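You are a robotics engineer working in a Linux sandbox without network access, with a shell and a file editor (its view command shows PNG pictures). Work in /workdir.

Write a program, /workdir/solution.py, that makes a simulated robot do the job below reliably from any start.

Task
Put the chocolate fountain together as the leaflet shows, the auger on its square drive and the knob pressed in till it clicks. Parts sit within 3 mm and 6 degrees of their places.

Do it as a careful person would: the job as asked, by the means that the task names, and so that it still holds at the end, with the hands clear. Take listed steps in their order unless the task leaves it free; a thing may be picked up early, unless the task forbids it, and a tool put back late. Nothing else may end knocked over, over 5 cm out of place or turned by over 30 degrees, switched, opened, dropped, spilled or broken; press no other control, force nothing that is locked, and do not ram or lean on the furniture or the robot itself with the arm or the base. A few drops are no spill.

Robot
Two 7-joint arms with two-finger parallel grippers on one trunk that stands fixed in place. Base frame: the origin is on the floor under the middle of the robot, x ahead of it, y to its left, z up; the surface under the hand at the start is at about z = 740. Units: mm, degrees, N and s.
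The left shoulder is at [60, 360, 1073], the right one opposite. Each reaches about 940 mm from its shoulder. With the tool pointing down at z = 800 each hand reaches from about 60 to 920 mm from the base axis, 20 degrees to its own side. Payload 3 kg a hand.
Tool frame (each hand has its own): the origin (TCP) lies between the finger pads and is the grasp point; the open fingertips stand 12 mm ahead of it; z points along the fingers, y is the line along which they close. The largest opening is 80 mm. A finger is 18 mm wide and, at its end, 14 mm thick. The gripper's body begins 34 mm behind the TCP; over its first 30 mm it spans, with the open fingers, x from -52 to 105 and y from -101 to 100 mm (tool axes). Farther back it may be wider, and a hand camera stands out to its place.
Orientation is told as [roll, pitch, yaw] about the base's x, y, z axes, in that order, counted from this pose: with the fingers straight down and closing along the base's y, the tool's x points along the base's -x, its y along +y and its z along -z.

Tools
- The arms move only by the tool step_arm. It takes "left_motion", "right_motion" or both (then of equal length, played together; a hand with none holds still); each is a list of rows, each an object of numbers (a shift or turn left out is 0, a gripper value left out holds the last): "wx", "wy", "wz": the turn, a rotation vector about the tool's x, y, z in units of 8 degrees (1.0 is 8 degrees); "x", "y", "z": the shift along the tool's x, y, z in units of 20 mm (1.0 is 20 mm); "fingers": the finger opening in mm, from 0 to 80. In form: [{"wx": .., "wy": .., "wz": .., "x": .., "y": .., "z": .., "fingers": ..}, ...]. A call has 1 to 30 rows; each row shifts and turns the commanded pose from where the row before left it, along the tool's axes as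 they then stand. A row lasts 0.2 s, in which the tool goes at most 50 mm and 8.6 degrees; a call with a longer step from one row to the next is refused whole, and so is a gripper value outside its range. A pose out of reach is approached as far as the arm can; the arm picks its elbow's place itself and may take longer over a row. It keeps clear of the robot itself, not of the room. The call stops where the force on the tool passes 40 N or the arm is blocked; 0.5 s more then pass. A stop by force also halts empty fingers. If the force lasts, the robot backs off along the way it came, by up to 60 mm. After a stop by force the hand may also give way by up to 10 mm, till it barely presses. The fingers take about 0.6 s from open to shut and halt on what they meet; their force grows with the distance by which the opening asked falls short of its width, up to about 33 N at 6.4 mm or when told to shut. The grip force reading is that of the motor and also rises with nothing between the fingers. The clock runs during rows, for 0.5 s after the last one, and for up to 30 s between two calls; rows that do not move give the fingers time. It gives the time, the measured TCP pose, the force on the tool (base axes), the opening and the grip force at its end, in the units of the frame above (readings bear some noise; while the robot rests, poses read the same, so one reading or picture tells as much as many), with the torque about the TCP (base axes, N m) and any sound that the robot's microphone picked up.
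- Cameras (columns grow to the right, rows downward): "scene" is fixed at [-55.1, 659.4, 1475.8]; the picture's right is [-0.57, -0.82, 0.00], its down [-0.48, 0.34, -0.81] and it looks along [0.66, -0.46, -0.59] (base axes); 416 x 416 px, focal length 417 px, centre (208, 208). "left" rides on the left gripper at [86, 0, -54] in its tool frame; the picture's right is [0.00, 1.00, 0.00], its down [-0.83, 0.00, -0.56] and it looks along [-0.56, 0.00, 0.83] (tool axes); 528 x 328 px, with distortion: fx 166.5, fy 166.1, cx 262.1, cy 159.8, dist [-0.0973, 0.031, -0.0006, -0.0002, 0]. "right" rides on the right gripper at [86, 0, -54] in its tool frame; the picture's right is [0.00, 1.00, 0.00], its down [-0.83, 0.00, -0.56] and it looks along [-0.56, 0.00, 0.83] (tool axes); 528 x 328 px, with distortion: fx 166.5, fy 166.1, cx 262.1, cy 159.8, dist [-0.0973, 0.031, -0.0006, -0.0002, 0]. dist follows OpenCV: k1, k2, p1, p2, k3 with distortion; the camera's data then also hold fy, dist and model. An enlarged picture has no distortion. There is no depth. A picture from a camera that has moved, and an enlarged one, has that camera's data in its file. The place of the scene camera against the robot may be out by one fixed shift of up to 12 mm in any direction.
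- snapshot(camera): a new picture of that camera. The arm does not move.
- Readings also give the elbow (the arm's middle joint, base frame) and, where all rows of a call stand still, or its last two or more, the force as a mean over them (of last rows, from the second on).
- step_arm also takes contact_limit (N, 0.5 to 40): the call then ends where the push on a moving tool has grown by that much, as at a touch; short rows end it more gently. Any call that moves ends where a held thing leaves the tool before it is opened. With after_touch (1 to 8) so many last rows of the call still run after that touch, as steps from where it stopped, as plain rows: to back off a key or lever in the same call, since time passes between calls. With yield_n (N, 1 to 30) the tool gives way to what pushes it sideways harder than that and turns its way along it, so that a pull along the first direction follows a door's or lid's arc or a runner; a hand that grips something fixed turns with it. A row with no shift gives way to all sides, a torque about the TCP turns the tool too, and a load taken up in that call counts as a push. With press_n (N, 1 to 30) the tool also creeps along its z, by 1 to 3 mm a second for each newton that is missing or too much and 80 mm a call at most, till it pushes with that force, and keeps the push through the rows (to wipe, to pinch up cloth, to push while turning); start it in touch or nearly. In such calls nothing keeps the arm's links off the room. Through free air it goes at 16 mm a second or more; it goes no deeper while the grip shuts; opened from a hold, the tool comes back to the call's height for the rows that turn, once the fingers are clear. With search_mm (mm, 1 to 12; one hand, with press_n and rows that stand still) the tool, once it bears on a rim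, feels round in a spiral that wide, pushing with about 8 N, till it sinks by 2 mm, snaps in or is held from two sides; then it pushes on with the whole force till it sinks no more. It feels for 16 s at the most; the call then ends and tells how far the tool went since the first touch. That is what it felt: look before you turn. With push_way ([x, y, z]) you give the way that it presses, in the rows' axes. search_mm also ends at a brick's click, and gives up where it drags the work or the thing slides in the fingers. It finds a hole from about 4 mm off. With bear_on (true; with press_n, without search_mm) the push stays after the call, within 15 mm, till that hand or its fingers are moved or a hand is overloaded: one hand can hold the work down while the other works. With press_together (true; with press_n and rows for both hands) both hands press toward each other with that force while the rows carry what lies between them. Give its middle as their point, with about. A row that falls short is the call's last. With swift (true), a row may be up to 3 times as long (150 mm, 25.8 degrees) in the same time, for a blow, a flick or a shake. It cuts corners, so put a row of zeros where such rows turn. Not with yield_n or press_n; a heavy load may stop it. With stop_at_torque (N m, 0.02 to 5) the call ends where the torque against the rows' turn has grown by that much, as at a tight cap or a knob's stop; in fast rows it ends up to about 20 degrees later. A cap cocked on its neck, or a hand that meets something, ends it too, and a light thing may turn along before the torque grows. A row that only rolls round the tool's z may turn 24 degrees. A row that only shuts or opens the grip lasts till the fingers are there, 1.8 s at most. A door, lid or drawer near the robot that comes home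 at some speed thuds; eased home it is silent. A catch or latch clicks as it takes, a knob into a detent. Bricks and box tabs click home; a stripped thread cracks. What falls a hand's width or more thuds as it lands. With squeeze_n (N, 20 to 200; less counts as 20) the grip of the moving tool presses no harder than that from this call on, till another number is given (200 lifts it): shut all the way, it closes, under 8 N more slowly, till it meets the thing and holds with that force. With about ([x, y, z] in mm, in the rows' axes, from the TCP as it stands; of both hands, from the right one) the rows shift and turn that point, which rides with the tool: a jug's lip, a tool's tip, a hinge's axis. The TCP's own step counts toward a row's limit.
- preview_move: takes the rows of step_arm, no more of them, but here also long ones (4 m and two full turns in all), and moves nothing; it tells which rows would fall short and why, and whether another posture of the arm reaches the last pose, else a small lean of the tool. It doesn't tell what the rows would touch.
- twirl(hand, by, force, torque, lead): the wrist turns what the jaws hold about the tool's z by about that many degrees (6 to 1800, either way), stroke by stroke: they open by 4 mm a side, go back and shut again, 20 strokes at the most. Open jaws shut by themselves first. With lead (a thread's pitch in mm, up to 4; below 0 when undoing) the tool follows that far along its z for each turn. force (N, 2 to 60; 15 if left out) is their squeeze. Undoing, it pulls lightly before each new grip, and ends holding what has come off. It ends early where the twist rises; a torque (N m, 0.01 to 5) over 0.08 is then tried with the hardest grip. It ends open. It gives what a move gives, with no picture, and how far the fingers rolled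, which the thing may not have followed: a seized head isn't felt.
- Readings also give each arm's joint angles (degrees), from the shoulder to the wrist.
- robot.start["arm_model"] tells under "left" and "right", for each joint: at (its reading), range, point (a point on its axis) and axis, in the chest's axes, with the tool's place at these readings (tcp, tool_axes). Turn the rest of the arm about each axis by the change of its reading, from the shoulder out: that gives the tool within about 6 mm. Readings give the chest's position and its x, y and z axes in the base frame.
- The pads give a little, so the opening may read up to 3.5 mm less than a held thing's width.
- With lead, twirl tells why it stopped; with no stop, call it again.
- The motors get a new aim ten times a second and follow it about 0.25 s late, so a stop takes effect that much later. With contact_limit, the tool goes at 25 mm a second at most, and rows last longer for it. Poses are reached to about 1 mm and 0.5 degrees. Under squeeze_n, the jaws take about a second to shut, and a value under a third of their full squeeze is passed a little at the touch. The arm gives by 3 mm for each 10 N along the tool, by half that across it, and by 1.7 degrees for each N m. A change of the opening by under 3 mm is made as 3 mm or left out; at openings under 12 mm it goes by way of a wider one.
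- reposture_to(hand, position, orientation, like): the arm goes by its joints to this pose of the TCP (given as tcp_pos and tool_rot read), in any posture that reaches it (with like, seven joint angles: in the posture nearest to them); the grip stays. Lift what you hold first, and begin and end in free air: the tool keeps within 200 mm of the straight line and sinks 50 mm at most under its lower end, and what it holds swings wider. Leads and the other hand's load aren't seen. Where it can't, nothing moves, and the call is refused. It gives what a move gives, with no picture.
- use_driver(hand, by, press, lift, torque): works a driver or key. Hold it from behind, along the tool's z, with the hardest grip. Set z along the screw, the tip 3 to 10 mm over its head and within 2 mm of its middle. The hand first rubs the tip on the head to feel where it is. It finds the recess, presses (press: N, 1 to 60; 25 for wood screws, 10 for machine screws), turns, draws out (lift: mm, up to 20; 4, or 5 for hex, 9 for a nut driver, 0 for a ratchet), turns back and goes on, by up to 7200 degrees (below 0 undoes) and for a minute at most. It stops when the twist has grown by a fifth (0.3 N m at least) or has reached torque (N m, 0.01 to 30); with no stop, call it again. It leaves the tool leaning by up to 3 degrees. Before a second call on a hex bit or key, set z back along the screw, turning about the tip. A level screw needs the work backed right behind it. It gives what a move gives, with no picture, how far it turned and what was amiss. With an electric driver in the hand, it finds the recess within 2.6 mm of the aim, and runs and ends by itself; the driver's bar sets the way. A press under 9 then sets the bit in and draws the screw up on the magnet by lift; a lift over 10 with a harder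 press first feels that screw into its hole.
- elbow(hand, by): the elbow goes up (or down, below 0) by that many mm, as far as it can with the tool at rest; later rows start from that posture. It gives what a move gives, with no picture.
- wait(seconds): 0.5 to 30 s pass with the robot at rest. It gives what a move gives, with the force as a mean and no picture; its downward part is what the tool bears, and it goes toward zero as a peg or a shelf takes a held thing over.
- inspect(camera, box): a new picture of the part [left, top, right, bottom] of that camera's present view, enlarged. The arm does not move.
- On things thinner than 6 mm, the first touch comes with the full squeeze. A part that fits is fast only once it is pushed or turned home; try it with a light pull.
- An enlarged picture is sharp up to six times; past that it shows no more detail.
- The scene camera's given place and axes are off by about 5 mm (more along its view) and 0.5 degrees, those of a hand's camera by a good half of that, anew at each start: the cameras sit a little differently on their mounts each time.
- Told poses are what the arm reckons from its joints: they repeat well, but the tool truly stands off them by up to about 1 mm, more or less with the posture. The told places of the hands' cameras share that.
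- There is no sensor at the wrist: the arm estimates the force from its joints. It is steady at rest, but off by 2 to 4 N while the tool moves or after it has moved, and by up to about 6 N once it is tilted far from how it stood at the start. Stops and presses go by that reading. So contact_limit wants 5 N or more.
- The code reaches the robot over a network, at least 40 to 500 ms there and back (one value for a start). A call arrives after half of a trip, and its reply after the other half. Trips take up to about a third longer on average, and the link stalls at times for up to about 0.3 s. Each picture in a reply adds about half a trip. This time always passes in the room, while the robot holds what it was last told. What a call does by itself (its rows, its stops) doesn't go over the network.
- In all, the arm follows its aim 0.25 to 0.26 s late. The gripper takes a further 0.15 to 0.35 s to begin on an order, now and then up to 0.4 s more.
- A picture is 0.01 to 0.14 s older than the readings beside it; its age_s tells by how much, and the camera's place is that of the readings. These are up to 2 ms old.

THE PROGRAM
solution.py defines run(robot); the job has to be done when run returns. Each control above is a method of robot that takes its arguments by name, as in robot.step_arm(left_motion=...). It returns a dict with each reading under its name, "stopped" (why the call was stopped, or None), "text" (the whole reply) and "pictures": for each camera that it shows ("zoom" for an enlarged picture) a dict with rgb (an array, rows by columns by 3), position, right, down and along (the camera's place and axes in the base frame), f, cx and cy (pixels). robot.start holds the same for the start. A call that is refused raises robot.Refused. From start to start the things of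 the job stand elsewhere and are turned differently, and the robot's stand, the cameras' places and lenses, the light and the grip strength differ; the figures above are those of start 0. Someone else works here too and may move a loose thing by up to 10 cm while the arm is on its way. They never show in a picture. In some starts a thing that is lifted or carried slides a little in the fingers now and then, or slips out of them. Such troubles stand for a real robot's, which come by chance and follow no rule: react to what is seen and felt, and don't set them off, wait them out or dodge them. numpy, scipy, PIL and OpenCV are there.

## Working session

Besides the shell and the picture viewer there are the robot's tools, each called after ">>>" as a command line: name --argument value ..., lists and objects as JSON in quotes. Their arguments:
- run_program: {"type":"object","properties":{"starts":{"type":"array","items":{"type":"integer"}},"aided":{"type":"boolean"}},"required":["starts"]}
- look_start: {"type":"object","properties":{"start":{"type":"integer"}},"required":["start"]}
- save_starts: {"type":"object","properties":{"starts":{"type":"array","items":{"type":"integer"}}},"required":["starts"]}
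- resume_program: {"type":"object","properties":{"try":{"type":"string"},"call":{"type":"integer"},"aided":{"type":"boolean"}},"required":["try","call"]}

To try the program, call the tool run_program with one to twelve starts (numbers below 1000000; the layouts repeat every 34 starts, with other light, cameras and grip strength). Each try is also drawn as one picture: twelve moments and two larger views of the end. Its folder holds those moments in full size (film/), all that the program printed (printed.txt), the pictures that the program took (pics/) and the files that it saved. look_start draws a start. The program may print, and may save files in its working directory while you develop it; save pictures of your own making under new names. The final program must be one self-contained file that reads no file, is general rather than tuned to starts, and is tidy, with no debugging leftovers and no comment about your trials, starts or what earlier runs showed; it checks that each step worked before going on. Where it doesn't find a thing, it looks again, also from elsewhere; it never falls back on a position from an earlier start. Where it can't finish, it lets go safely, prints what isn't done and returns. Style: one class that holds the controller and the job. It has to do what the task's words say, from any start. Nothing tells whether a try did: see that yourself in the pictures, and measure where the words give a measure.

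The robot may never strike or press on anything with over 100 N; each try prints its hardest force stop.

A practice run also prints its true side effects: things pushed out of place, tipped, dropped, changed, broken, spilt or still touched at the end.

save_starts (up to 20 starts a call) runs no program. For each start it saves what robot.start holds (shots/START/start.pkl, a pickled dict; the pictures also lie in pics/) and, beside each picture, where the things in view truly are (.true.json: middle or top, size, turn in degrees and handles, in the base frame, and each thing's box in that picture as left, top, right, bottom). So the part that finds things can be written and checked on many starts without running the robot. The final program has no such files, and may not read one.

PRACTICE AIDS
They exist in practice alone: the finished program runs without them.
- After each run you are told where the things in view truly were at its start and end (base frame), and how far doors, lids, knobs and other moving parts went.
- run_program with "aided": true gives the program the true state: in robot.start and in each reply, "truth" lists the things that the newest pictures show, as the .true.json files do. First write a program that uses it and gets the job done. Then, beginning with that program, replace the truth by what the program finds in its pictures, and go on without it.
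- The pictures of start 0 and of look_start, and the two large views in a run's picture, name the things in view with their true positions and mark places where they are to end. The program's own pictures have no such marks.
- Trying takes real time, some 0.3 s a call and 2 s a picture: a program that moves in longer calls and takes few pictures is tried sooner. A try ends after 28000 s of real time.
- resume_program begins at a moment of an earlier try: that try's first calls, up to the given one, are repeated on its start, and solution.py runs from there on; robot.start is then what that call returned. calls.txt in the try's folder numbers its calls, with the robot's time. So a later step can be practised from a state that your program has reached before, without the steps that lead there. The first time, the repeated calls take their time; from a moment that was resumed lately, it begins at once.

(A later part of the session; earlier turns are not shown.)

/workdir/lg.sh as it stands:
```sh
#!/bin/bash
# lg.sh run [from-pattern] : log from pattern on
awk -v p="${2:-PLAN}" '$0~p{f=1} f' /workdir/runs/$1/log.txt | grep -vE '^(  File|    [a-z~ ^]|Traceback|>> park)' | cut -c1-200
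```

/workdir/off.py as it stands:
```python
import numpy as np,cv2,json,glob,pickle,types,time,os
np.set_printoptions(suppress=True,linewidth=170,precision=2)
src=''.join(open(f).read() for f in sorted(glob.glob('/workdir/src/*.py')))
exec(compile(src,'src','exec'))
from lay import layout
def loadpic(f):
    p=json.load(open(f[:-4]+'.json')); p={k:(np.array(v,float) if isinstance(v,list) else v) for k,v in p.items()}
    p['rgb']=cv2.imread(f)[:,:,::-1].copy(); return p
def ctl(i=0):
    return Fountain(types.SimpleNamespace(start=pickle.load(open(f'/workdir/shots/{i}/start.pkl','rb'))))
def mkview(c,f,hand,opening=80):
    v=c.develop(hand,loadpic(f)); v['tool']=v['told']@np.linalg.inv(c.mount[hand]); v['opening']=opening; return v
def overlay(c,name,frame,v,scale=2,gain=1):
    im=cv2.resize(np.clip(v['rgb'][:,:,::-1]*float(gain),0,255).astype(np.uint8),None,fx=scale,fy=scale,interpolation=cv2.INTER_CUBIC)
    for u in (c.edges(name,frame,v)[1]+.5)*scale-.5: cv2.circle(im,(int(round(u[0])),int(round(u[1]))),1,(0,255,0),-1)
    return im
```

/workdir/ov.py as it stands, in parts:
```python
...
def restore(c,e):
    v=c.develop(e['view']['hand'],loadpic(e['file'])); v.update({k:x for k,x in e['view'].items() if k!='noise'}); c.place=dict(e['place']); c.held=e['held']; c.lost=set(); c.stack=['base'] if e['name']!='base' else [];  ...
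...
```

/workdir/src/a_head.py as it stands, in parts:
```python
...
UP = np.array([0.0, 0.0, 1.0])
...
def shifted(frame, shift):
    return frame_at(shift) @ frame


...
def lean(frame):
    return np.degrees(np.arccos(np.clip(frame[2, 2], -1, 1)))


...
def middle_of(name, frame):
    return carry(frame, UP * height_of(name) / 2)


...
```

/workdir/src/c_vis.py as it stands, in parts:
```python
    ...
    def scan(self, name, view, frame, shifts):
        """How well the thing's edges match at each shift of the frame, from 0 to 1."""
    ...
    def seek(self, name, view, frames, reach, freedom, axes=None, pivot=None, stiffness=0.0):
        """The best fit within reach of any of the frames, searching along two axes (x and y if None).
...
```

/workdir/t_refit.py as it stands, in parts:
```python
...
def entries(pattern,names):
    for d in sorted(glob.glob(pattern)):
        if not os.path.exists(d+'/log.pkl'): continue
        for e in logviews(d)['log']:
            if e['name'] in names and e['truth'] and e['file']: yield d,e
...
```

```bash
cd /workdir && ./lg.sh 025_start74 'PLAN crown' | sed -E 's/ J \[[^]]*\] dE \[[^]]*\]//' | cut -c1-160 | head -90
```

```text
PLAN crown left [826.6 206.2 767.6   0.  -12.  -45. ] merit 43 gap 20 56
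>> pick
   #196 t312 l n3 [828.3 207.2 832.3] [  0.1 -12.1 -45.2] F [-0.7  1.6 -0.4] w 73.6  
   #197 t314 l n4 [826.7 206.4 797.8] [  0.1 -12.1 -44.7] F [-0.3  1.4  0. ] w 73.6  
  #198 seek crown l q0.91 [827.6 205.2 740.5] lean 0.0 yaw -0.0 d [ 0.1 -0.1  0.5] truth d[-0.4  1.2  1. ] yaw 43.0 tilt 0 0.1s
   #199 t316 l n9 [826.6 206.8 767.5] [  0.  -11.7 -45.1] F [-0.5  2.2  0. ] w 73.6 {'contact_limit': 8} 
   #200 t318 l n3 [826.6 206.6 767.4] [  0.  -11.7 -45.1] F [-0.5  2.1  0.1] w 55.0  
   #201 t320 l n6 [826.3 207.1 806.8] [ -0.1 -11.7 -45.1] F [-0.5  1.5 -0.3] w 55.0  
>> put left
  #202 seek crown l q0.86 [827.9 205.7 780.1] lean 0.1 yaw -0.0 d [ 0.5 -0.2  0.7] truth d[-0.1  0.7  0.6] yaw 43.0 tilt 0 0.3s
   #203 t324 l n8 [ 826.1  206.8 1012.2] [  0.  -11.9 -45.1] F [0.1 2.7 0.2] w 55.0  
   #204 t326 l n11 [ 725.2  -48.8 1013. ] [ -0.2 -11.7 -30.1] F [-0.9  1.5 -0.3] w 55.0  
  #205 seek column l q0.92 [693.  -58.4 794.2] lean 0.0 yaw 15.0 d [-0.1  0.2 -1.3] truth d[0.  0.6 0.2] yaw 19.0 tilt 0 0.4s
   #206 t328 l n3 [ 691.2  -57.1 1010.6] [ -0.2 -11.7 -30.1] F [-0.8  1.  -1.3] w 55.0  
  #207 seek crown l q0.85 [692.9 -58.  983.9] lean 0.2 yaw 15.0 d [-0.2  0.1 -0. ] truth d[-0.1  1.1  0.4] yaw 58.0 tilt 0 0.5s
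   #208 t330 l n3 [691.3 -57.9 995.5] [ -0.1 -11.7 -30.2] F [-0.5  2.3  0.4] w 55.0  
   #209 t332 l n9 [692.  -57.4 979.9] [ -0.1 -11.7 -30.1] F [0.3 1.8 1. ] w 55.0 {'contact_limit': 7} STOP stopped in row 8 (the force on the tool chan
LOW crown slide 0 height 0.3 True
   #210 t334 l n3 [691.9 -57.5 979.9] [ -0.1 -11.7 -30.2] F [0.1 1.7 0.7] w 67.0  
   #211 t336 l n5 [ 691.4  -57.8 1025. ] [ -0.1 -11.7 -30.2] F [-1.2  0.9 -0.8] w 67.0  
   #212 t337 l n3 [ 691.4  -57.8 1024.9] [ -0.1 -11.7 -30.2] F [-1.1  0.9 -0.9] w 80.0  
>> check left crown
  #213 seek crown l q0.90 [693.8 -58.3 953.2] lean 0.1 yaw 15.0 d [0.7 0.1 0.2] truth d[-0.2  0.7  0.7] yaw 58.0 tilt 0 0.2s
>> fit knob
   #214 t346 l n6 [ 754.   143.1 1026.2] [  0.   -5.8 -56.9] F [-0.6  1.3  0.2] w 80.0  
   #215 t348 l n8 [818.4 343.8 821.6] [  0.1   0.  -83.9] F [-0.6  1.  -0.4] w 80.0  
  #216 seek knob l q0.80 [798.3 338.7 751. ] lean 90.0 yaw -169.0 d [-39.4  -6.6   0. ] truth d[-0.6  0.4  0. ] yaw -170.0 tilt 90 1.6s
PLAN knob left [817.4 342.4 757.    0.    0.  -79. ] merit -1 gap 0 39
>> pick
   #217 t351 l n3 [818.4 343.4 821.9] [  0.1   0.  -83.8] F [-0.6  1.  -0.4] w 57.0  
   #218 t352 l n4 [817.  342.3 787.4] [ -0.1   0.  -78.9] F [ 0.6  1.5 -0.5] w 57.0  
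  #219 seek knob l q0.74 [798.4 339.3 751. ] lean 90.0 yaw -170.4 d [-38.2  -6.9   0. ] truth d[-0.4  0.5  0. ] yaw -170.0 tilt 90 0.6s
   #220 t356 l n9 [817.9 342.8 757. ] [ -0.1   0.  -80.5] F [1.  1.4 1. ] w 57.0 {'contact_limit': 8} 
   #221 t358 l n3 [817.8 342.8 756.9] [ -0.1   0.  -80.5] F [1.  1.3 1. ] w 38.1  
   #222 t359 l n6 [817.8 343.  796.7] [ -0.1   0.  -80.5] F [-0.4  1.2  0.3] w 38.1  
>> set_down left
   #223 t369 l n10 [719.9 159.9 807. ] [  0.   -0.3 -20.7] F [-0.8  1.7  0. ] w 38.1  
   #224 t370 l n3 [719.5 160.4 782.5] [  0.2   0.2 -20.2] F [-0.3  2.3 -0.3] w 38.1  
   #225 t373 l n13 [720.3 160.3 756.6] [  0.2   0.2 -20.2] F [-0.1  1.9 -1.4] w 38.1 {'contact_limit': 6} STOP stopped in row 12  the force on the tool
   #226 t374 l n3 [720.3 160.3 756.6] [  0.2   0.2 -20.2] F [-0.2  1.9 -1.5] w 50.1  
   #227 t376 l n4 [719.2 160.8 802.1] [  0.2   0.2 -20.2] F [ 0.1  1.5 -0.1] w 50.1  
   #228 t377 l n3 [719.2 160.7 802. ] [  0.2   0.2 -20.2] F [ 0.2  1.5 -0.2] w 80.0  
   #229 t382 l n21 [727.1 176.4 821.5] [ 0.1 45.3 70.3] F [-0.6  2.5 -1.6] w 80.0  
  #230 seek knob l q0.70 [720.9 140.9 751. ] lean 90.0 yaw -109.9 d [ -6.3 -37.7  -0. ] truth d[ 0.6  1.2 -0. ] yaw -20.0 tilt 90 1.3s
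   #231 t385 l n2 [733.7 176.2 821.7] [ 0.  44.8 69.6] F [ 0.7  3.6 -2. ] w 80.0  
  #232 seek knob l q0.76 [720.8 140.8 751. ] lean 90.0 yaw -110.2 d [-13.4 -36.7  -0. ] truth d[ 0.5  1.1 -0. ] yaw -20.0 tilt 90 1.2s
PLAN knob left [733.7 175.8 756.8   0.   45.   69.8] merit 26 gap 12 22
>> pick
   #233 t388 l n3 [733.8 176.2 821.9] [-0.1 44.8 69.6] F [ 0.7  3.7 -2. ] w 40.0  
   #234 t390 l n4 [732.9 175.7 786.5] [-0.1 44.8 69.6] F [ 1.   2.3 -0.5] w 40.0  
  #235 seek knob l q0.81 [721.2 140.7 751. ] lean 90.0 yaw -109.5 d [-13.1 -36.7   0. ] truth d[0.7 1.1 0. ] yaw -20.0 tilt 90 0.5s
   #236 t393 l n9 [734.1 175.5 757.3] [ 0.2 45.4 70.7] F [ 1.   2.4 -1.5] w 40.0 {'contact_limit': 8} 
   #237 t394 l n3 [734.1 175.4 757.3] [ 0.2 45.3 70.7] F [ 1.   2.3 -1.4] w 20.6  
   #238 t396 l n6 [734.5 175.6 797.1] [ 0.2 45.4 70.7] F [-0.2  2.8 -1.3] w 20.6  
>> put left
  #239 seek knob l q0.85 [721.7 140.3 791. ] lean 90.5 yaw -109.9 d [-0.4 -0.5  0.2] truth d[ 0.3  1.6 -0.1] yaw -21.0 tilt 90 0.2s
   #240 t400 l n10 [ 733.6  175.1 1065.6] [ 0.1 -0.1 71.2] F [ 0.3  1.  -0.4] w 20.6  
   #241 t404 l n16 [ 713.6   61.8 1064.3] [ -0.4 -22.7  -9.1] F [-1.   1.2  0.5] w 20.6  
   #242 t407 l n16 [ 692.2  -51.9 1065. ] [ -0.6 -45.2 -90.4] F [-0.8  2.6 -2.4] w 20.6  
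  #243 seek crown l q0.89 [693.7 -57.3 953.1] lean 0.0 yaw 15.0 d [0.7 1.1 0.1] truth d[-0.3  1.7  0.6] yaw 58.0 tilt 0 0.2s
   #244 t409 l n2 [ 693.6  -51.4 1040. ] [ -0.7 -44.7 -89.8] F [-0.3  2.5 -2. ] w 20.6  
  #245 seek knob l q0.71 [ 694.3  -53.6 1001. ] lean 10.1 yaw 90.7 d [ 0.8  3.9 -1.4] truth d[ 0.2  0.9 -0.8] yaw 124.0 tilt 1 0.4s
   #246 t411 l n3 [ 693.7  -48.2 1024.5] [ -1.4 -55.  -89.1] F [-0.6  3.5 -1.6] w 20.6  
   #247 t414 l n11 [ 692.8  -48.4 1002.4] [ -1.1 -55.2 -89.3] F [ 1.3  4.  -2.1] w 20.6 {'contact_limit': 7} STOP stopped in row 11  the force on th
   #248 t431 l n2 [696.4 -52.1 998.1] [ -1.1 -55.3 -89.3] F [-0.3  4.9  6.1] w 20.6 {'press_n': 8, 'search_mm': 4, 'push_way': [0.8211492091337038, 
LOW knob slide 2 height 2.9 True
   #249 t433 l n3 [696.5 -52.2 998. ] [ -1.3 -55.2 -89.2] F [-0.7  2.4 -2.4] w 32.5  
   #250 t434 l n4 [ 696.2  -52.4 1039.1] [ -1.3 -55.2 -89.2] F [-0.1  3.3 -3.4] w 32.5  
   #251 t436 l n3 [ 696.1  -52.6 1039. ] [ -1.3 -55.2 -89.2] F [-0.1  3.2 -3.4] w 80.0  
>> press_knob left
   #252 t439 l n10 [ 693.5  -58.1 1051.4] [  0.1   0.  -89.1] F [-0.1  1.7 -0.5] w 80.0  
  #253 seek knob l q0.49 [694.4 -59.4 953.8] lean 0.5 yaw 90.8 d [ 0.7 -2.1 -3.5] truth d[-0.5 -3.6 -3.7] yaw -178.0 tilt 90 0.2s
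   #254 t441 l n3 [ 693.4  -58.1 1051.3] [  0.1  -0.1 -89.1] F [ 0.   1.8 -0.4] w 0.0  
   #255 t442 l n4 [ 694.6  -59.1 1013.2] [  0.1  -0.1 -89.1] F [0.2 1.6 0.2] w 0.0  
   #256 t445 l n10 [ 694.1  -60.  1000.7] [  0.1  -0.1 -89.1] F [-0.6  2.7 -0.6] w 0.0 {'contact_limit': 5} 
   #257 t446 l n2 [694.  -60.5 999.4] [  0.1  -0.1 -89.1] F [-0.8  1.4  2. ] w 0.0  
   #258 t447 l n2 [693.9 -60.6 999.4] [  0.1  -0.1 -89.1] F [-0.7  1.4  3.6] w 0.0  
   #259 t448 l n2 [694.3 -60.4 999.4] [  0.2  -0.1 -89.2] F [-1.3  0.8  4.9] w 0.0  
   #260 t449 l n2 [694.3 -60.7 999.4] [  0.2  -0.1 -89.1] F [-1.5  2.   7.9] w 0.0  
   #261 t450 l n2 [694.4 -60.7 999.3] [  0.3  -0.1 -89.1] F [-1.5  2.4  9.4] w 0.0  
   #262 t451 l n2 [694.7 -60.7 999.3] [  0.4  -0.1 -89.1] F [-1.5  2.7 12.6] w 0.0  
   #263 t452 l n2 [694.9 -60.6 999.4] [  0.1  -0.4 -89.1] F [-1.6  0.7 13.3] w 0.0  
   #264 t453 l n2 [694.7 -60.6 999.3] [  0.2  -0.4 -89.1] F [-1.2  1.2 16.9] w 0.0  
   #265 t454 l n2 [694.3 -60.6 999.3] [  0.3  -0.4 -89.1] F [-1.   0.8 18.7] w 0.0  
   #266 t455 l n2 [694.7 -60.6 999.3] [  0.4  -0.4 -89.1] F [-0.9  1.9 22. ] w 0.0  
   #267 t456 l n2 [694.6 -60.7 999.3] [  0.4  -0.4 -89.1] F [-0.9  1.8 23.5] w 0.0  
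   #268 t457 l n2 [695.1 -60.7 999.2] [  0.5  -0.4 -89. ] F [-1.1  2.5 26.9] w 0.0  
   #269 t458 l n2 [695.2 -60.7 999.1] [  0.6  -0.5 -89. ] F [-1.1  2.6 28.3] w 0.0  
   #270 t459 l n2 [695.5 -60.7 999.1] [  0.6  -0.5 -89. ] F [-1.2  3.  31.5] w 0.0  
   #271 t460 l n2 [695.7 -60.7 999.1] [  0.7  -0.4 -89. ] F [-1.4  3.3 33. ] w 0.0  
```

```bash
cd /workdir && python3 ov.py runs/025_start74 2 1.2 239 245 253; grep -h "seek knob" runs/02[0-5]*/log.txt | awk '$0~/lean [0-9]\.|lean [1-3][0-9]\./' | sed -E 's/.*(q[0-9.]+).*(lean [0-9.]+).*truth d(\[[^]]*\]).*(tilt [0-9]+).*/\1 \2 \4/' | awk '$3>2.5 || substr($1,2)<0.6' | paste -sd'|' | cut -c1-1500
```

```text
q0.50 lean 0.0 tilt 0|q0.50 lean 0.0 tilt 0|q0.71 lean 10.1 tilt 1|q0.49 lean 0.5 tilt 90|q0.48 lean 3.1 tilt 90|q0.31 lean 0.7 tilt 90|q0.43 lean 2.8 tilt 90|q0.38 lean 0.1 tilt 90|q0.40 lean 2.4 tilt 90|q0.30 lean 2.7 tilt 90|q0.47 lean 1.8 tilt 90|q0.27 lean 6.4 tilt 90|q0.38 lean 1.1 tilt 90
```

View /tmp/m.png

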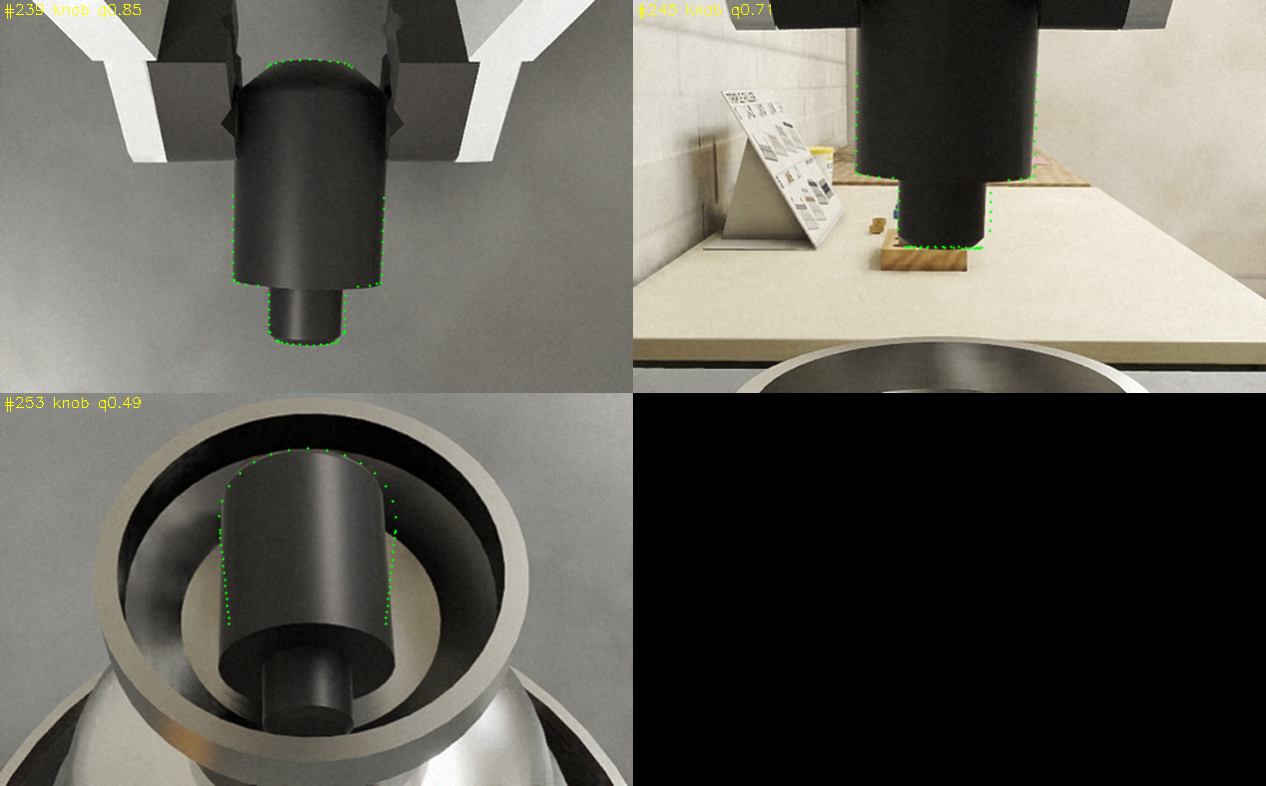

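```bash
cd /workdir && cat > t_k.py <<'EOF'
from t_refit import *
c=ctl(0)
for d,e in entries('runs/02[0-5]*',['knob']):
    if 'axes' not in e['k']: continue
    v=restore(c,e); mid=e['frames'][len(e['frames'])//2]
    fr=[shifted(mid,-s*UP) for s in (12,0)]
    out=[]
    for fd in ([2,.3,2,.7,.3,.01],):
        F,q=c.seek('knob',v,fr,6,fd,**e['k']); t=v['tool']
        out.append(f"q{q:.2f} m{c.scan('knob',v,F,np.zeros((1,3)))[0]:.2f} e{(middle_of('knob',F)-e['truth']['centre'])@t[:3,:3]} foot{(F-mid)[:3,3]@t[:3,:3]}")
    F=e['F']
    print(d[5:],e['n'],f"old q{e['q']:.2f} m{c.scan('knob',v,F,np.zeros((1,3)))[0]:.2f} sw{lean(np.linalg.inv(mid)@F):.1f} |",*out)
EOF
OMP_NUM_THREADS=1 python3 t_k.py | awk '{ $1=substr($1,1,3) substr($1,10); print }' | cut -c1-120
```

```text
02034 237 old q0.77 m0.81 sw0.4 | q0.77 m0.81 e[-1.53 -0.15 1.1 ] foot[-1.21 -0.32 1.42]
02034 242 old q0.84 m0.77 sw0.9 | q0.84 m0.76 e[ 0.71 -0.13 -0.77] foot[ 2.07 -0.37 -1.14]
02035 233 old q0.97 m0.84 sw1.5 | q0.89 m0.82 e[-0.27 0.24 0.11] foot[0.51 0.7 0.05]
02035 238 old q0.89 m0.82 sw1.3 | q0.83 m0.83 e[ 0.69 -0.16 -0.35] foot[ 0.64 -0.85 -0.11]
02036 250 old q0.78 m0.72 sw0.6 | q0.79 m0.72 e[-1.16 0.29 1.03] foot[-1.26 -0.41 1.07]
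02036 255 old q0.94 m0.76 sw2.3 | q0.91 m0.73 e[ 0.69 0.2 -1.08] foot[ 2.18 0.24 -0.89]
02037 246 old q0.84 m0.69 sw0.1 | q0.81 m0.70 e[-0.59 0.26 1.48] foot[-0.89 0.11 1.04]
02037 251 old q1.00 m0.85 sw1.6 | q0.97 m0.84 e[ 0.09 -0.9 -0.77] foot[-0.17 -0.94 -1.6 ]
02039 245 old q0.83 m0.83 sw0.8 | q0.86 m0.82 e[-0.74 -1.24 -0.65] foot[ 0.16 -0.92 0.39]
02039 285 old q0.84 m0.77 sw0.3 | q0.84 m0.78 e[ 0.84 0.11 -0.43] foot[ 0.6 -0.23 0.04]
02039 290 old q0.87 m0.84 sw1.6 | q0.87 m0.83 e[ 0.01 0.02 -0.16] foot[-0.61 0.07 -0.31]
02042 227 old q0.88 m0.83 sw0.6 | q0.88 m0.83 e[-1.26 0.28 -0.44] foot[-0.31 0.6 0.18]
02042 232 old q0.85 m0.79 sw0.6 | q0.83 m0.79 e[-0.07 1.37 -1.06] foot[ 1.46 -0.18 0.15]
02043 246 old q0.90 m0.84 sw1.3 | q0.79 m0.76 e[ 0.54 0.4 -0.93] foot[ 0.73 0.6 -0.88]
02043 251 old q0.97 m0.86 sw0.5 | q0.95 m0.86 e[ 0.04 0.43 -0.53] foot[ 0.99 -0.44 0.57]
02044 252 old q0.89 m0.85 sw1.8 | q0.89 m0.84 e[-1.34 0.43 -0.25] foot[-0.38 -0.23 0.73]
02044 257 old q0.90 m0.81 sw1.5 | q0.84 m0.80 e[ 0.04 0.12 -0.35] foot[1.04 0.71 0.73]
02046 275 old q0.73 m0.81 sw0.5 | q0.74 m0.79 e[-0.35 0.54 -0.38] foot[-0.17 -0.28 0.08]
02046 280 old q0.89 m0.85 sw1.5 | q0.89 m0.81 e[-0.28 -0.38 0.21] foot[ 1.57 -0.27 -0.98]
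02047 225 old q0.77 m0.72 sw0.5 | q0.77 m0.72 e[-0.6 -0.63 0.44] foot[-0.53 -0.13 1.08]
02047 230 old q0.94 m0.84 sw0.2 | q0.94 m0.84 e[-0.29 -0.84 -0.02] foot[-0.22 -0.14 -1.81]
02113 246 old q0.79 m0.74 sw0.4 | q0.78 m0.73 e[-0.53 -0. -0.78] foot[-0.02 0. 0.28]
02113 251 old q0.81 m0.80 sw1.4 | q0.77 m0.75 e[-0.24 0.13 -0.73] foot[ 0.16 -0.06 -0.76]
02114 294 old q0.89 m0.79 sw1.6 | q0.87 m0.77 e[-2.47 -0.26 0.12] foot[-0.87 -0.07 1.27]
02114 299 old q0.91 m0.72 sw0.2 | q0.91 m0.73 e[-1.73 -1.12 2.51] foot[-2.44 0.02 3.55]
02115 269 old q0.87 m0.72 sw1.2 | q0.77 m0.74 e[-2.41 -0.93 0.93] foot[-1.27 0.06 2.17]
02115 274 old q0.83 m0.80 sw0.5 | q0.86 m0.81 e[-0.12 -0.91 -0.37] foot[0.96 0.22 0.6 ]
02117 254 old q0.86 m0.83 sw0.7 | q0.83 m0.82 e[-0.09 -0.38 -0.31] foot[0.51 0.14 0.15]
02117 259 old q0.91 m0.88 sw0.3 | q0.91 m0.88 e[-0.2 0.18 -0.07] foot[-0.25 -0.53 0.29]
02141 320 old q0.91 m0.84 sw0.4 | q0.93 m0.81 e[-2.8 -0.23 -0.38] foot[-1.39 0.08 1.29]
02141 325 old q0.84 m0.79 sw0.3 | q0.83 m0.78 e[ 1.67 0.18 -1.1 ] foot[ 2.6 0.12 -0.7 ]
02218 298 old q0.71 m0.72 sw1.2 | q0.69 m0.72 e[-2.73 -0.27 0.71] foot[-1.46 -0.37 1.42]
02218 325 old q0.75 m0.66 sw1.0 | q0.71 m0.65 e[-0.16 -0.79 -1.19] foot[ 0.91 -1.14 -0.12]
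02218 331 old q0.88 m0.76 sw0.4 | q0.88 m0.76 e[ 1.5 -0.43 -1.08] foot[1.14 0.71 0.45]
02252 263 old q0.90 m0.81 sw0.2 | q0.92 m0.81 e[-2.08 0.05 0.18] foot[-1.05 -0.29 0.92]
02252 294 old q0.78 m0.70 sw1.4 | q0.75 m0.67 e[-0.77 0.13 -1.57] foot[ 0.75 -1.18 0.1 ]
02252 300 old q0.78 m0.80 sw1.9 | q0.77 m0.79 e[ 0.2 -0.41 -0.66] foot[ 0.59 1.05 -0.11]
02354 300 old q0.72 m0.69 sw0.6 | q0.73 m0.70 e[-0.71 0.83 2.05] foot[-1.24 0.24 2.08]
02354 305 old q0.82 m0.82 sw1.7 | q0.86 m0.76 e[ 0.16 0.28 -0.74] foot[ 0.73 -0.74 -2.52]
02355 318 old q0.83 m0.83 sw8.0 | q0.51 m0.62 e[-1.48 0.22 0.71] foot[-3.77 0.38 3.79]
02355 323 old q0.87 m0.89 sw0.7 | q0.88 m0.89 e[-0.02 -0.02 -0.62] foot[ 0.79 -0.42 0.02]
02356 426 old q0.97 m0.82 sw1.1 | q0.86 m0.81 e[-0.74 -0.77 -0.71] foot[0.08 0.14 0.84]
02356 431 old q0.88 m0.84 sw0.1 | q0.88 m0.85 e[-0.62 0.17 -0.26] foot[1.08 0.1 0.32]
02368 274 old q0.89 m0.82 sw1.0 | q0.88 m0.83 e[-0.71 0.44 -0.51] foot[-0.24 0.79 -0.05]
02368 279 old q0.91 m0.80 sw0.5 | q0.94 m0.79 e[ 1.08 -0.27 -0.33] foot[ 1.18 -0.8 -0.44]
02570 243 old q0.80 m0.72 sw0.4 | q0.83 m0.72 e[-1.52 0.14 0.21] foot[-0.22 -0.07 1.49]
02570 249 old q0.85 m0.82 sw0.8 | q0.87 m0.83 e[ 0.27 0.19 -0.04] foot[ 0.87 -0.94 -0.03]
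02571 249 old q0.87 m0.78 sw0.9 | q0.87 m0.79 e[-0.82 -0.57 0.88] foot[-0.7 0.26 1. ]
02571 254 old q0.86 m0.87 sw0.8 | q0.84 m0.85 e[-1.46 -0.29 1.12] foot[-1.45 0.21 1.57]
02572 271 old q0.89 m0.74 sw1.3 | q0.86 m0.71 e[-0.77 0.3 -0.73] foot[0.03 0.55 0.49]
02572 277 old q0.88 m0.76 sw0.3 | q0.87 m0.76 e[ 0.35 -0.41 0.12] foot[ 0.87 -0.15 0.74]
02574 239 old q0.85 m0.72 sw0.5 | q0.85 m0.73 e[-1.25 0.23 -1.04] foot[0.41 0.27 0.4 ]
02574 245 old q0.71 m0.67 sw9.7 | q0.53 m0.53 e[ 0.25 0.24 -0.21] foot[0.67 0.91 0.67]
02575 263 old q0.80 m0.77 sw0.4 | q0.83 m0.76 e[-1.03 -0.42 2.02] foot[-1.42 0.21 2.18]
02575 268 old q0.86 m0.86 sw0.5 | q0.88 m0.87 e[-0.91 -0.18 0.43] foot[-0.33 -0.75 -0.61]
02576 260 old q0.87 m0.86 sw0.6 | q0.87 m0.86 e[-1.51 0.07 -1.04] foot[0.12 0.06 0.33]
02576 266 old q0.92 m0.90 sw0.5 | q0.88 m0.89 e[ 1.27 0.79 -0.26] foot[0.61 0.72 0.48]
02577 238 old q0.87 m0.84 sw0.6 | q0.87 m0.84 e[ 0.18 -0.5 -0.13] foot[ 0.65 -0.67 -0.08]
02577 244 old q0.86 m0.85 sw1.2 | q0.86 m0.86 e[-0.49 0.25 0.97] foot[-1.63 1.18 0.27]
02589 246 old q0.88 m0.81 sw0.5 | q0.86 m0.81 e[-0.49 -0.15 0.18] foot[0.2 0.01 0.31]
02589 252 old q0.90 m0.83 sw0.6 | q0.90 m0.83 e[-0.6 0.42 0.5 ] foot[-0.1 -0.42 0.91]
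02591 271 old q0.90 m0.79 sw0.2 | q0.89 m0.77 e[-0.04 -0.28 -0.27] foot[-0.16 -0.22 0.19]
02591 277 old q0.88 m0.82 sw0.4 | q0.88 m0.83 e[-0.65 -0.04 0.66] foot[0.35 0.57 0.98]
```

```bash
cd /workdir && cat > t_k2.py <<'EOF'
from t_refit import *
c=ctl(0); ims=[]
for d,e in list(entries('runs/025_start74',['knob']))+list(entries('runs/023_start55',['knob'])):
    if e['n'] not in (245,318): continue
    v=restore(c,e); mid=e['frames'][len(e['frames'])//2]
    if 'axes' not in e['k']: continue
    F,q=c.seek('knob',v,[mid],6,[2,.3,2,.7,.3,.01],**e['k'])
    for G in (F,e['F']):
        print((np.linalg.inv(v['tool'])@G).round(2)[:3].tolist())
        ims.append(cv2.resize(overlay(c,'knob',G,v,1.2,1.3)[::-1,::-1],(633,393)))
cv2.imwrite('/tmp/m.png',np.vstack([np.hstack(ims[:2]),np.hstack(ims[2:])]))
EOF
python3 t_k2.py
```

```text
[[0.71, 0.0, -0.71, 22.73], [-0.02, -1.0, -0.02, 1.21], [-0.71, 0.03, -0.71, 31.7]]
[[0.58, 0.0, -0.82, 25.81], [-0.02, -1.0, -0.02, 1.06], [-0.82, 0.02, -0.58, 29.26]]
[[0.71, 0.0, -0.71, 18.95], [-0.0, -1.0, -0.0, 0.37], [-0.71, 0.0, -0.71, 34.05]]
[[0.8, 0.0, -0.6, 17.51], [-0.0, -1.0, -0.01, 0.42], [-0.6, 0.01, -0.8, 35.01]]
```

View /tmp/m.png

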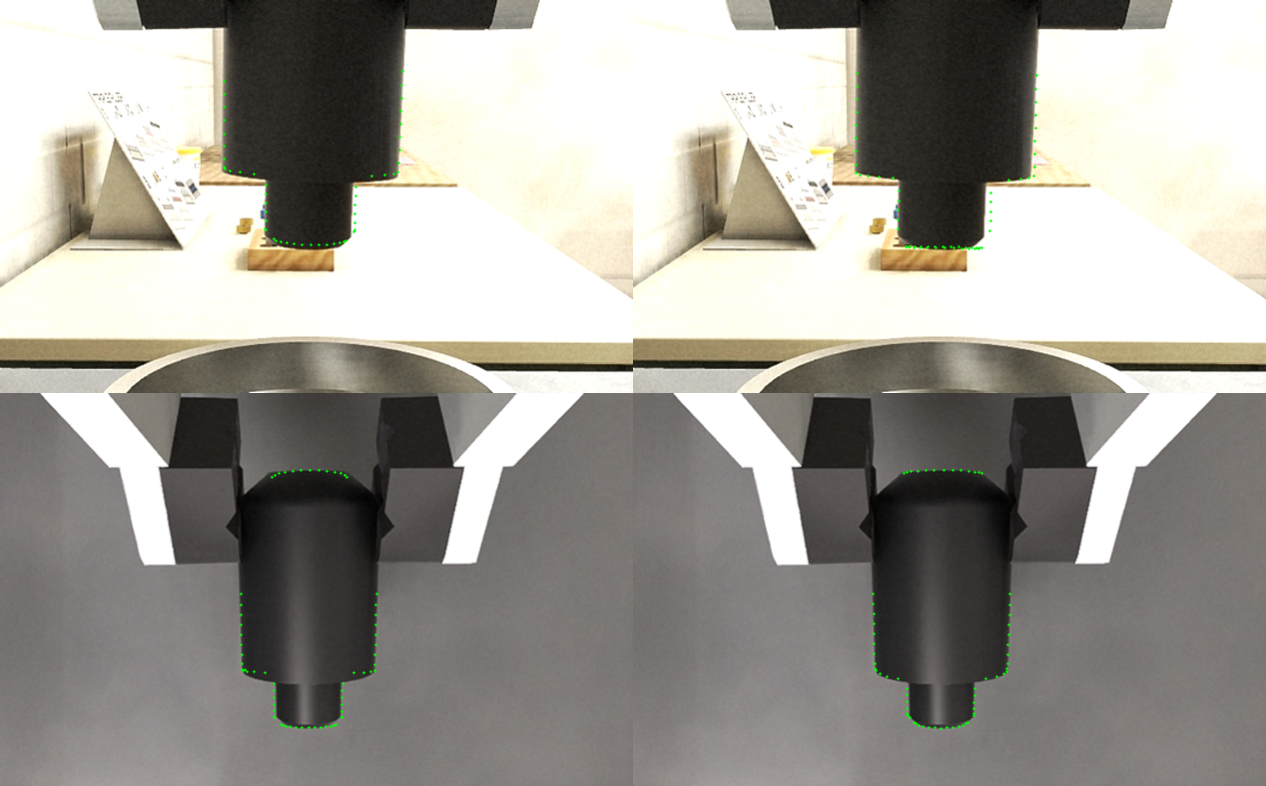

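```bash
cd /workdir && for f in runs/0{1[5-9],2}*/log.txt; do grep -A2 "search_mm" $f | grep "^LOW" | sed "s|^|${f:5:12} |"; done | awk '{k=$1" "$3; if(k==p){printf ", %s %s",$(NF-1),$NF}else{printf "\n%s",$0}; p=k}'; echo; grep -h "^LOW knob" runs/02*/log.txt | awk '{print $4"/"$6}' | paste -sd' '; grep -h -A1 ">> press_knob" runs/02*/log.txt >/dev/null; for f in runs/02*/log.txt; do awk '/>> press_knob/{f=1} f&&/seek knob/{print; exit}' $f; done | sed -E 's/.*(q[0-9.]+).*lean ([0-9.]+).* d \[([^]]*)\] truth.*tilt ([0-9]+).*/\1 l\2 t\4/' | paste -sd'|'
```

```text
020_start36/ LOW column slide 0 height 2.1
022_start23/ LOW auger slide 0 height 20.2 False, 19.7 False, -1.7 True
022_start48/ LOW column slide 0 height 40.9 False, 37.4 False, 41.8 False, 40.8 False, 41.4 False, 26.7 False
023_start56/ LOW auger slide 0 height 16.3 False, 16.4 False, 15.3 False, 19.8 False, 14.3 False, 26.7 False, 6.1 False, 27.8 False, 20.0 False, 27.7 False, 17.0 False
025_start70/ LOW middle tier slide 28 height 24.5 True
025_start71/ LOW basin slide 0 height 0.9 True
025_start72/ LOW basin slide 0 height -0.9 True
025_start74/ LOW knob slide 2 height 2.9 True
0/1.0 0/1.1 2/4.4 0/1.3 2/1.7 2/1.8 2/2.5 0/1.2 2/1.4 0/2.0 2/3.1 2/2.1 2/1.8 2/2.2 0/1.4 0/1.6 2/1.8 0/2.0 0/1.4 2/2.5 2/2.3 0/1.1 2/1.7 2/1.8 2/2.9 2/2.5 0/1.3 0/1.2 0/1.0 0/1.0
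q0.97 l1.3 t0|q0.95 l1.6 t0|q0.94 l1.0 t0|q0.89 l0.6 t0|q0.89 l1.7 t0|q0.95 l1.6 t0|q0.95 l1.2 t0|q0.91 l1.6 t0|q0.95 l2.1 t0|q0.91 l1.5 t0|q0.94 l1.6 t0|q0.94 l1.5 t0|q0.94 l1.7 t0|q0.92 l1.5 t0|q0.95 l1.4 t0|q0.97 l1.6 t0|q0.97 l1.7 t0|q0.91 l1.4 t0|q0.95 l2.3 t0|q0.92 l1.2 t0|q0.95 l1.4 t0|q0.92 l1.8 t0|q0.97 l0.9 t0|q0.91 l0.9 t0|q0.49 l0.5 t90|q0.92 l1.8 t0|q0.92 l0.9 t0|q0.97 l1.4 t0|q0.94 l1.8 t0|q0.92 l1.9 t0
```

```bash
cd /workdir && ./lg.sh 025_start73 'PLAN column' | sed -E 's/ J \[[^]]*\] dE \[[^]]*\]//' | cut -c1-150 | head -32; echo ...; ./lg.sh 025_start73 'PLAN crown' | sed -E 's/ J \[[^]]*\] dE \[[^]]*\]//' | grep -v "seek crown . q0.[0-4]" | cut -c1-150 | head -50
```

```text
PLAN column left [724.   18.5 892.    0.    0.  -30. ] merit 52 gap 43 33
>> pick
   #110 t156 l n3 [724.5  17.9 957.8] [  0.1  -0.1 -29.9] F [-0.7  1.5  0.3] w 51.2  
   #111 t157 l n4 [724.1  18.7 922.8] [  0.1  -0.1 -29.9] F [-0.3 -0.6 -0.2] w 51.2  
  #112 seek column l q0.86 [724.2  18.8 740.5] lean 0.0 yaw -0.0 d [0.2 0.3 0.5] truth d[0.2 0.8 0.5] yaw -159.0 tilt 0 0.3s
   #113 t160 l n9 [724.   18.3 891.6] [ -0.1   0.1 -30.3] F [ 0.   0.9 -0.4] w 51.2 {'contact_limit': 8} 
   #114 t161 l n3 [723.9  18.3 891.6] [ -0.1   0.1 -30.3] F [-0.3  0.6 -0.2] w 32.7  
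   #115 t163 l n6 [724.   18.4 931. ] [ -0.1   0.1 -30.3] F [-0.8  0.5 -3.5] w 32.0  
>> put left
  #116 seek column l q0.48 [726.3  15.7 761.8] lean 3.1 yaw 0.1 d [  2.3  -2.5 -17.6] truth d[-0.4  0.5  6.6] yaw -157.0 tilt 1 0.5s
  #117 seek column l q0.44 [752.9   0.4 764.8] lean 12.8 yaw 0.7 d [ 29.  -17.9 -14.6] truth d[14.1 -7.9  7.8] yaw -157.0 tilt 1 0.9s
!! put can't make out the column in the fingers
>> fit column
>> put left
  #118 seek column l q0.37 [733.9  11.5 774.2] lean 2.5 yaw 0.0 d [10.  -6.8 -5.2] truth d[ 8.  -4.4 19.1] yaw -157.0 tilt 1 0.5s
  #119 seek column l q0.43 [752.6   0.5 764.7] lean 12.6 yaw 0.7 d [ 28.6 -17.8 -14.7] truth d[14.  -7.9  7.6] yaw -157.0 tilt 1 1.0s
!! put can't make out the column in the fingers
>> fit column
>> put left
  #120 seek column l q0.37 [734.   11.4 773.9] lean 2.5 yaw 0.0 d [10.  -6.9 -5.5] truth d[ 8.  -4.4 18.8] yaw -157.0 tilt 1 0.5s
  #121 seek column l q0.45 [822.1 -37.8 820.4] lean 52.2 yaw -29.9 d [ 98.1 -56.1  41. ] truth d[ 41.5 -22.7  32.9] yaw -157.0 tilt 1 0.9s
!! put can't make out the column in the fingers
>> fit column
>> set_down left
   #122 t175 l n12 [519.6 239.9 940.6] [0. 0. 0.] F [-0.8  0.8 -0.8] w 32.0  
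   #123 t176 l n3 [520.  240.4 917.7] [ 0.   0.1 -0.6] F [ 2.   0.6 -1.4] w 32.0  
   #124 t178 l n13 [520.3 239.7 915.4] [ 0.1  0.1 -0.6] F [0.7 0.4 0.1] w 32.0 {'contact_limit': 6} STOP stopped in row 3 (the force on the tool chang
   #125 t179 l n3 [520.3 240.5 915.5] [-0.4 -0.1 -0.6] F [ 0.4 -0.7 -0.3] w 44.9  
   #126 t181 l n4 [520.  240.2 960.5] [-0.4 -0.1 -0.6] F [-0.3  0.1  0. ] w 44.9  
   #127 t182 l n3 [520.1 240.3 960.5] [-0.4 -0.1 -0.6] F [-0.3  0.2  0. ] w 79.9  
   #128 t190 l n9 [ 340.6  469.  1081.4] [0.1 0.2 0.2] F [0.5 1.8 1.4] w 79.9  
   #129 t194 r n18 [520.2 239.1 956.5] [ 0.   0.3 59.8] F [-0.3 -1.8  0. ] w 79.9  
...
PLAN crown right [828.8 -75.4 768.6   0.  -24.   45. ] merit 39 gap 29 56
>> pick
   #242 t379 r n3 [830.  -76.5 834. ] [ -0.1 -23.8  44.8] F [-0.3  1.3 -0.8] w 73.9  
   #243 t380 r n4 [828.7 -75.9 798.2] [ -0.1 -23.9  44.8] F [0.6 0.6 0.6] w 73.9  
  #244 seek crown r q0.94 [830.4 -73.8 741.3] lean 0.0 yaw -0.0 d [-0.2 -0.1  1.3] truth d[0.4 0.2 1.8] yaw -123.0 tilt 0 0.1s
   #245 t383 r n9 [829.1 -75.6 768.3] [  0.1 -24.2  45. ] F [ 2.6 -0.2  1.3] w 73.9 {'contact_limit': 8} 
   #246 t385 r n3 [829.1 -75.7 768.2] [  0.1 -24.2  45. ] F [2.6 0.  1.2] w 54.1  
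   #247 t386 r n6 [828.9 -75.6 808.4] [  0.1 -24.2  45. ] F [ 1.8 -0.1 -0.4] w 54.1  
>> put right
  #248 seek crown r q0.78 [831.6 -73.3 781. ] lean 0.1 yaw 0.0 d [1.1 0.7 0.8] truth d[0.6 0.7 0.5] yaw -123.0 tilt 0 0.3s
   #249 t389 r n8 [828.7 -76.  920.4] [  0.1 -24.2  45.2] F [-0.7  1.  -0.4] w 0.0  STOP stopped in row 4 ( the held thing left the tool; the co
   #250 t391 r n3 [828.7 -75.6 920.3] [  0.1 -24.2  45.2] F [-0.5  0.7 -0.7] w 66.0  
   #251 t392 r n4 [828.3 -75.8 965.4] [  0.1 -24.1  45.2] F [ 0.8  0.  -0.9] w 66.0  
   #252 t394 r n3 [828.3 -75.8 965.4] [  0.1 -24.2  45.2] F [ 0.9 -0.1 -0.9] w 79.9  
!! put the crown slipped out of the fingers
>> fit crown
   #253 t395 r n4 [ 828.4  -75.9 1020.1] [  0.1 -24.1  45.2] F [ 0.9  0.8 -0.6] w 79.9  
>> survey
   #261 t404 l n12 [ 599.6   98.5 1049.3] [ 0.1 12.1  0.1] F [ 0.   0.4 -1.2] w 79.9  
   #265 t408 r n2 [ 828.3 -111.5 1030.7] [  0.1 -24.1  45.2] F [ 1.3  0.6 -0.6] w 79.9  
   #266 t412 r n13 [ 600.7 -179.  1050.1] [-0.2 11.9 -0.2] F [1.6 0.  0.2] w 79.9  
  #270 seek crown r q0.62 [516.1 -37.6 823.4] lean 46.6 yaw -137.0 d [ -5.9 -16.7   3.4] truth d[-321.7   56.1   68.7] yaw -127.0 tilt 67 0.6s
   #271 t417 r n7 [ 599.5 -439.9 1050.2] [ 0.1 12.   0. ] F [-0.7 -0.2 -0.1] w 79.9  
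   #280 t422 l n7 [ 599.4  360.8 1049.9] [ 0. 12.  0.] F [-1.  -1.   0.1] w 79.9  
  #284 seek crown l q0.55 [857.9 107.7 760.3] lean 26.8 yaw 0.2 d [7.9 3.6 0.3] truth d[ 10.5 189.1   8.4] yaw -127.0 tilt 67 0.4s
   #289 t429 r n5 [ 689.7 -310.1 1089.4] [-0.1  0.1 -0.3] F [ 0.2 -0.6 -1.9] w 79.9  
   #295 t434 l n5 [ 689.9  229.7 1090.2] [0.  0.1 0. ] F [ 0.1  0.4 -0.8] w 79.9  
   #301 t439 r n6 [ 480.4 -310.3 1050.5] [ 0.3 12.   0.4] F [ 1.  -0.5 -1.4] w 79.9  
  #305 seek crown r q0.53 [516.2 -36.5 794.9] lean 26.4 yaw 0.1 d [-7.8 -6.7  4.9] truth d[-323.5   53.3   43. ] yaw -127.0 tilt 67 0.5s
   #308 t444 l n6 [ 479.4  230.5 1050.4] [-0.2 11.8  0. ] F [-0.1  1.3 -0.4] w 79.9  
  #313 seek crown l q0.50 [514.1 -18.4 825.7] lean 33.6 yaw -0.1 d [-11.9   3.4   5.7] truth d[-323.5   69.3   72.9] yaw -127.0 tilt 67 0.5s
   #315 t451 r n8 [ 690.3  -81.1 1089.3] [ 0.   0.1 -0.3] F [ 1.5 -3.   0.3] w 79.9  
   #317 t455 r n13 [ 340.9 -469.6 1079.8] [ 0.   0.1 -0.3] F [ 0.  -0.6 -1.9] w 79.9  
   #318 t457 l n8 [ 689.9    0.  1089.8] [0.1 0.2 0.1] F [0.3 0.7 0.6] w 79.9  
   #320 t461 r n9 [ 660.1 -538.8 1091.7] [ 0.2 -0.1  0.2] F [ 0.9 -1.8 -1.9] w 79.9  
  #326 seek crown r q0.50 [ 928.8 -576.8  790.8] lean 29.9 yaw -0.3 d [0.8 1.  0.8] truth d[  86.2 -496.1   38.5] yaw -127.0 tilt 67 0.4s
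  #327 seek crown r q0.57 [ 925.3 -590.4  794.6] lean 31.9 yaw -2.0 d [-2.7 21.5  4.6] truth d[  84.2 -509.3   42. ] yaw -127.0 tilt 67 0.4s
   #330 t469 l n12 [ 660.4  460.2 1089.1] [-0.2  0.   0. ] F [ 0.7  0.1 -0.4] w 79.9  
   #340 t480 r n13 [ 438.8  -60.4 1046.3] [-0.3 19.9  0.1] F [-0.4 -1.4 -0.4] w 79.9  
  #342 seek crown r q0.67 [719.5  46.2 790. ] lean 5.7 yaw 0.0 d [-0.5 -0.8  0. ] truth d[-125.6  134.6   39.5] yaw -127.0 tilt 67 0.6s
  #343 seek crown r q0.91 [685.4  34.8 818.6] lean 0.8 yaw -0.0 d [-0.6  1.8 -1.4] truth d[-159.8  121.8   68.1] yaw -127.0 tilt 67 0.6s
   #344 t487 r n11 [ 339.8 -470.2 1079.4] [0.1 0.  0. ] F [ 0.9 -0.4 -0.7] w 79.9  
   #345 t492 l n21 [684.3  35.6 909.6] [   0.5    0.8 -135.3] F [-0.5 -1.6 -0.1] w 79.9  
!! fit the crown isn't where it was
>> fit crown
   #347 t494 l n6 [ 684.4   35.3 1020.3] [   0.5    0.8 -135.3] F [-0.1  0.8 -0.8] w 79.9  
  #349 seek crown l q0.55 [ 266.6 -184.4  762.5] lean 34.9 yaw -0.6 d [-9.4 -4.6  2.5] truth d[-583.7 -103.1    9.6] yaw -127.0 tilt 67 0.6s
  #352 seek crown l q0.65 [ 366.7 -107.9  819.2] lean 6.6 yaw 2.1 d [ 6.7  8.  -0.8] truth d[-478.1  -19.4   68.6] yaw -127.0 tilt 67 0.7s
>> survey
   #354 t506 l n21 [ 338.6  468.6 1081.4] [-0.1  0.2  0.3] F [ 0.9 -0.3 -1.5] w 79.9  
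```

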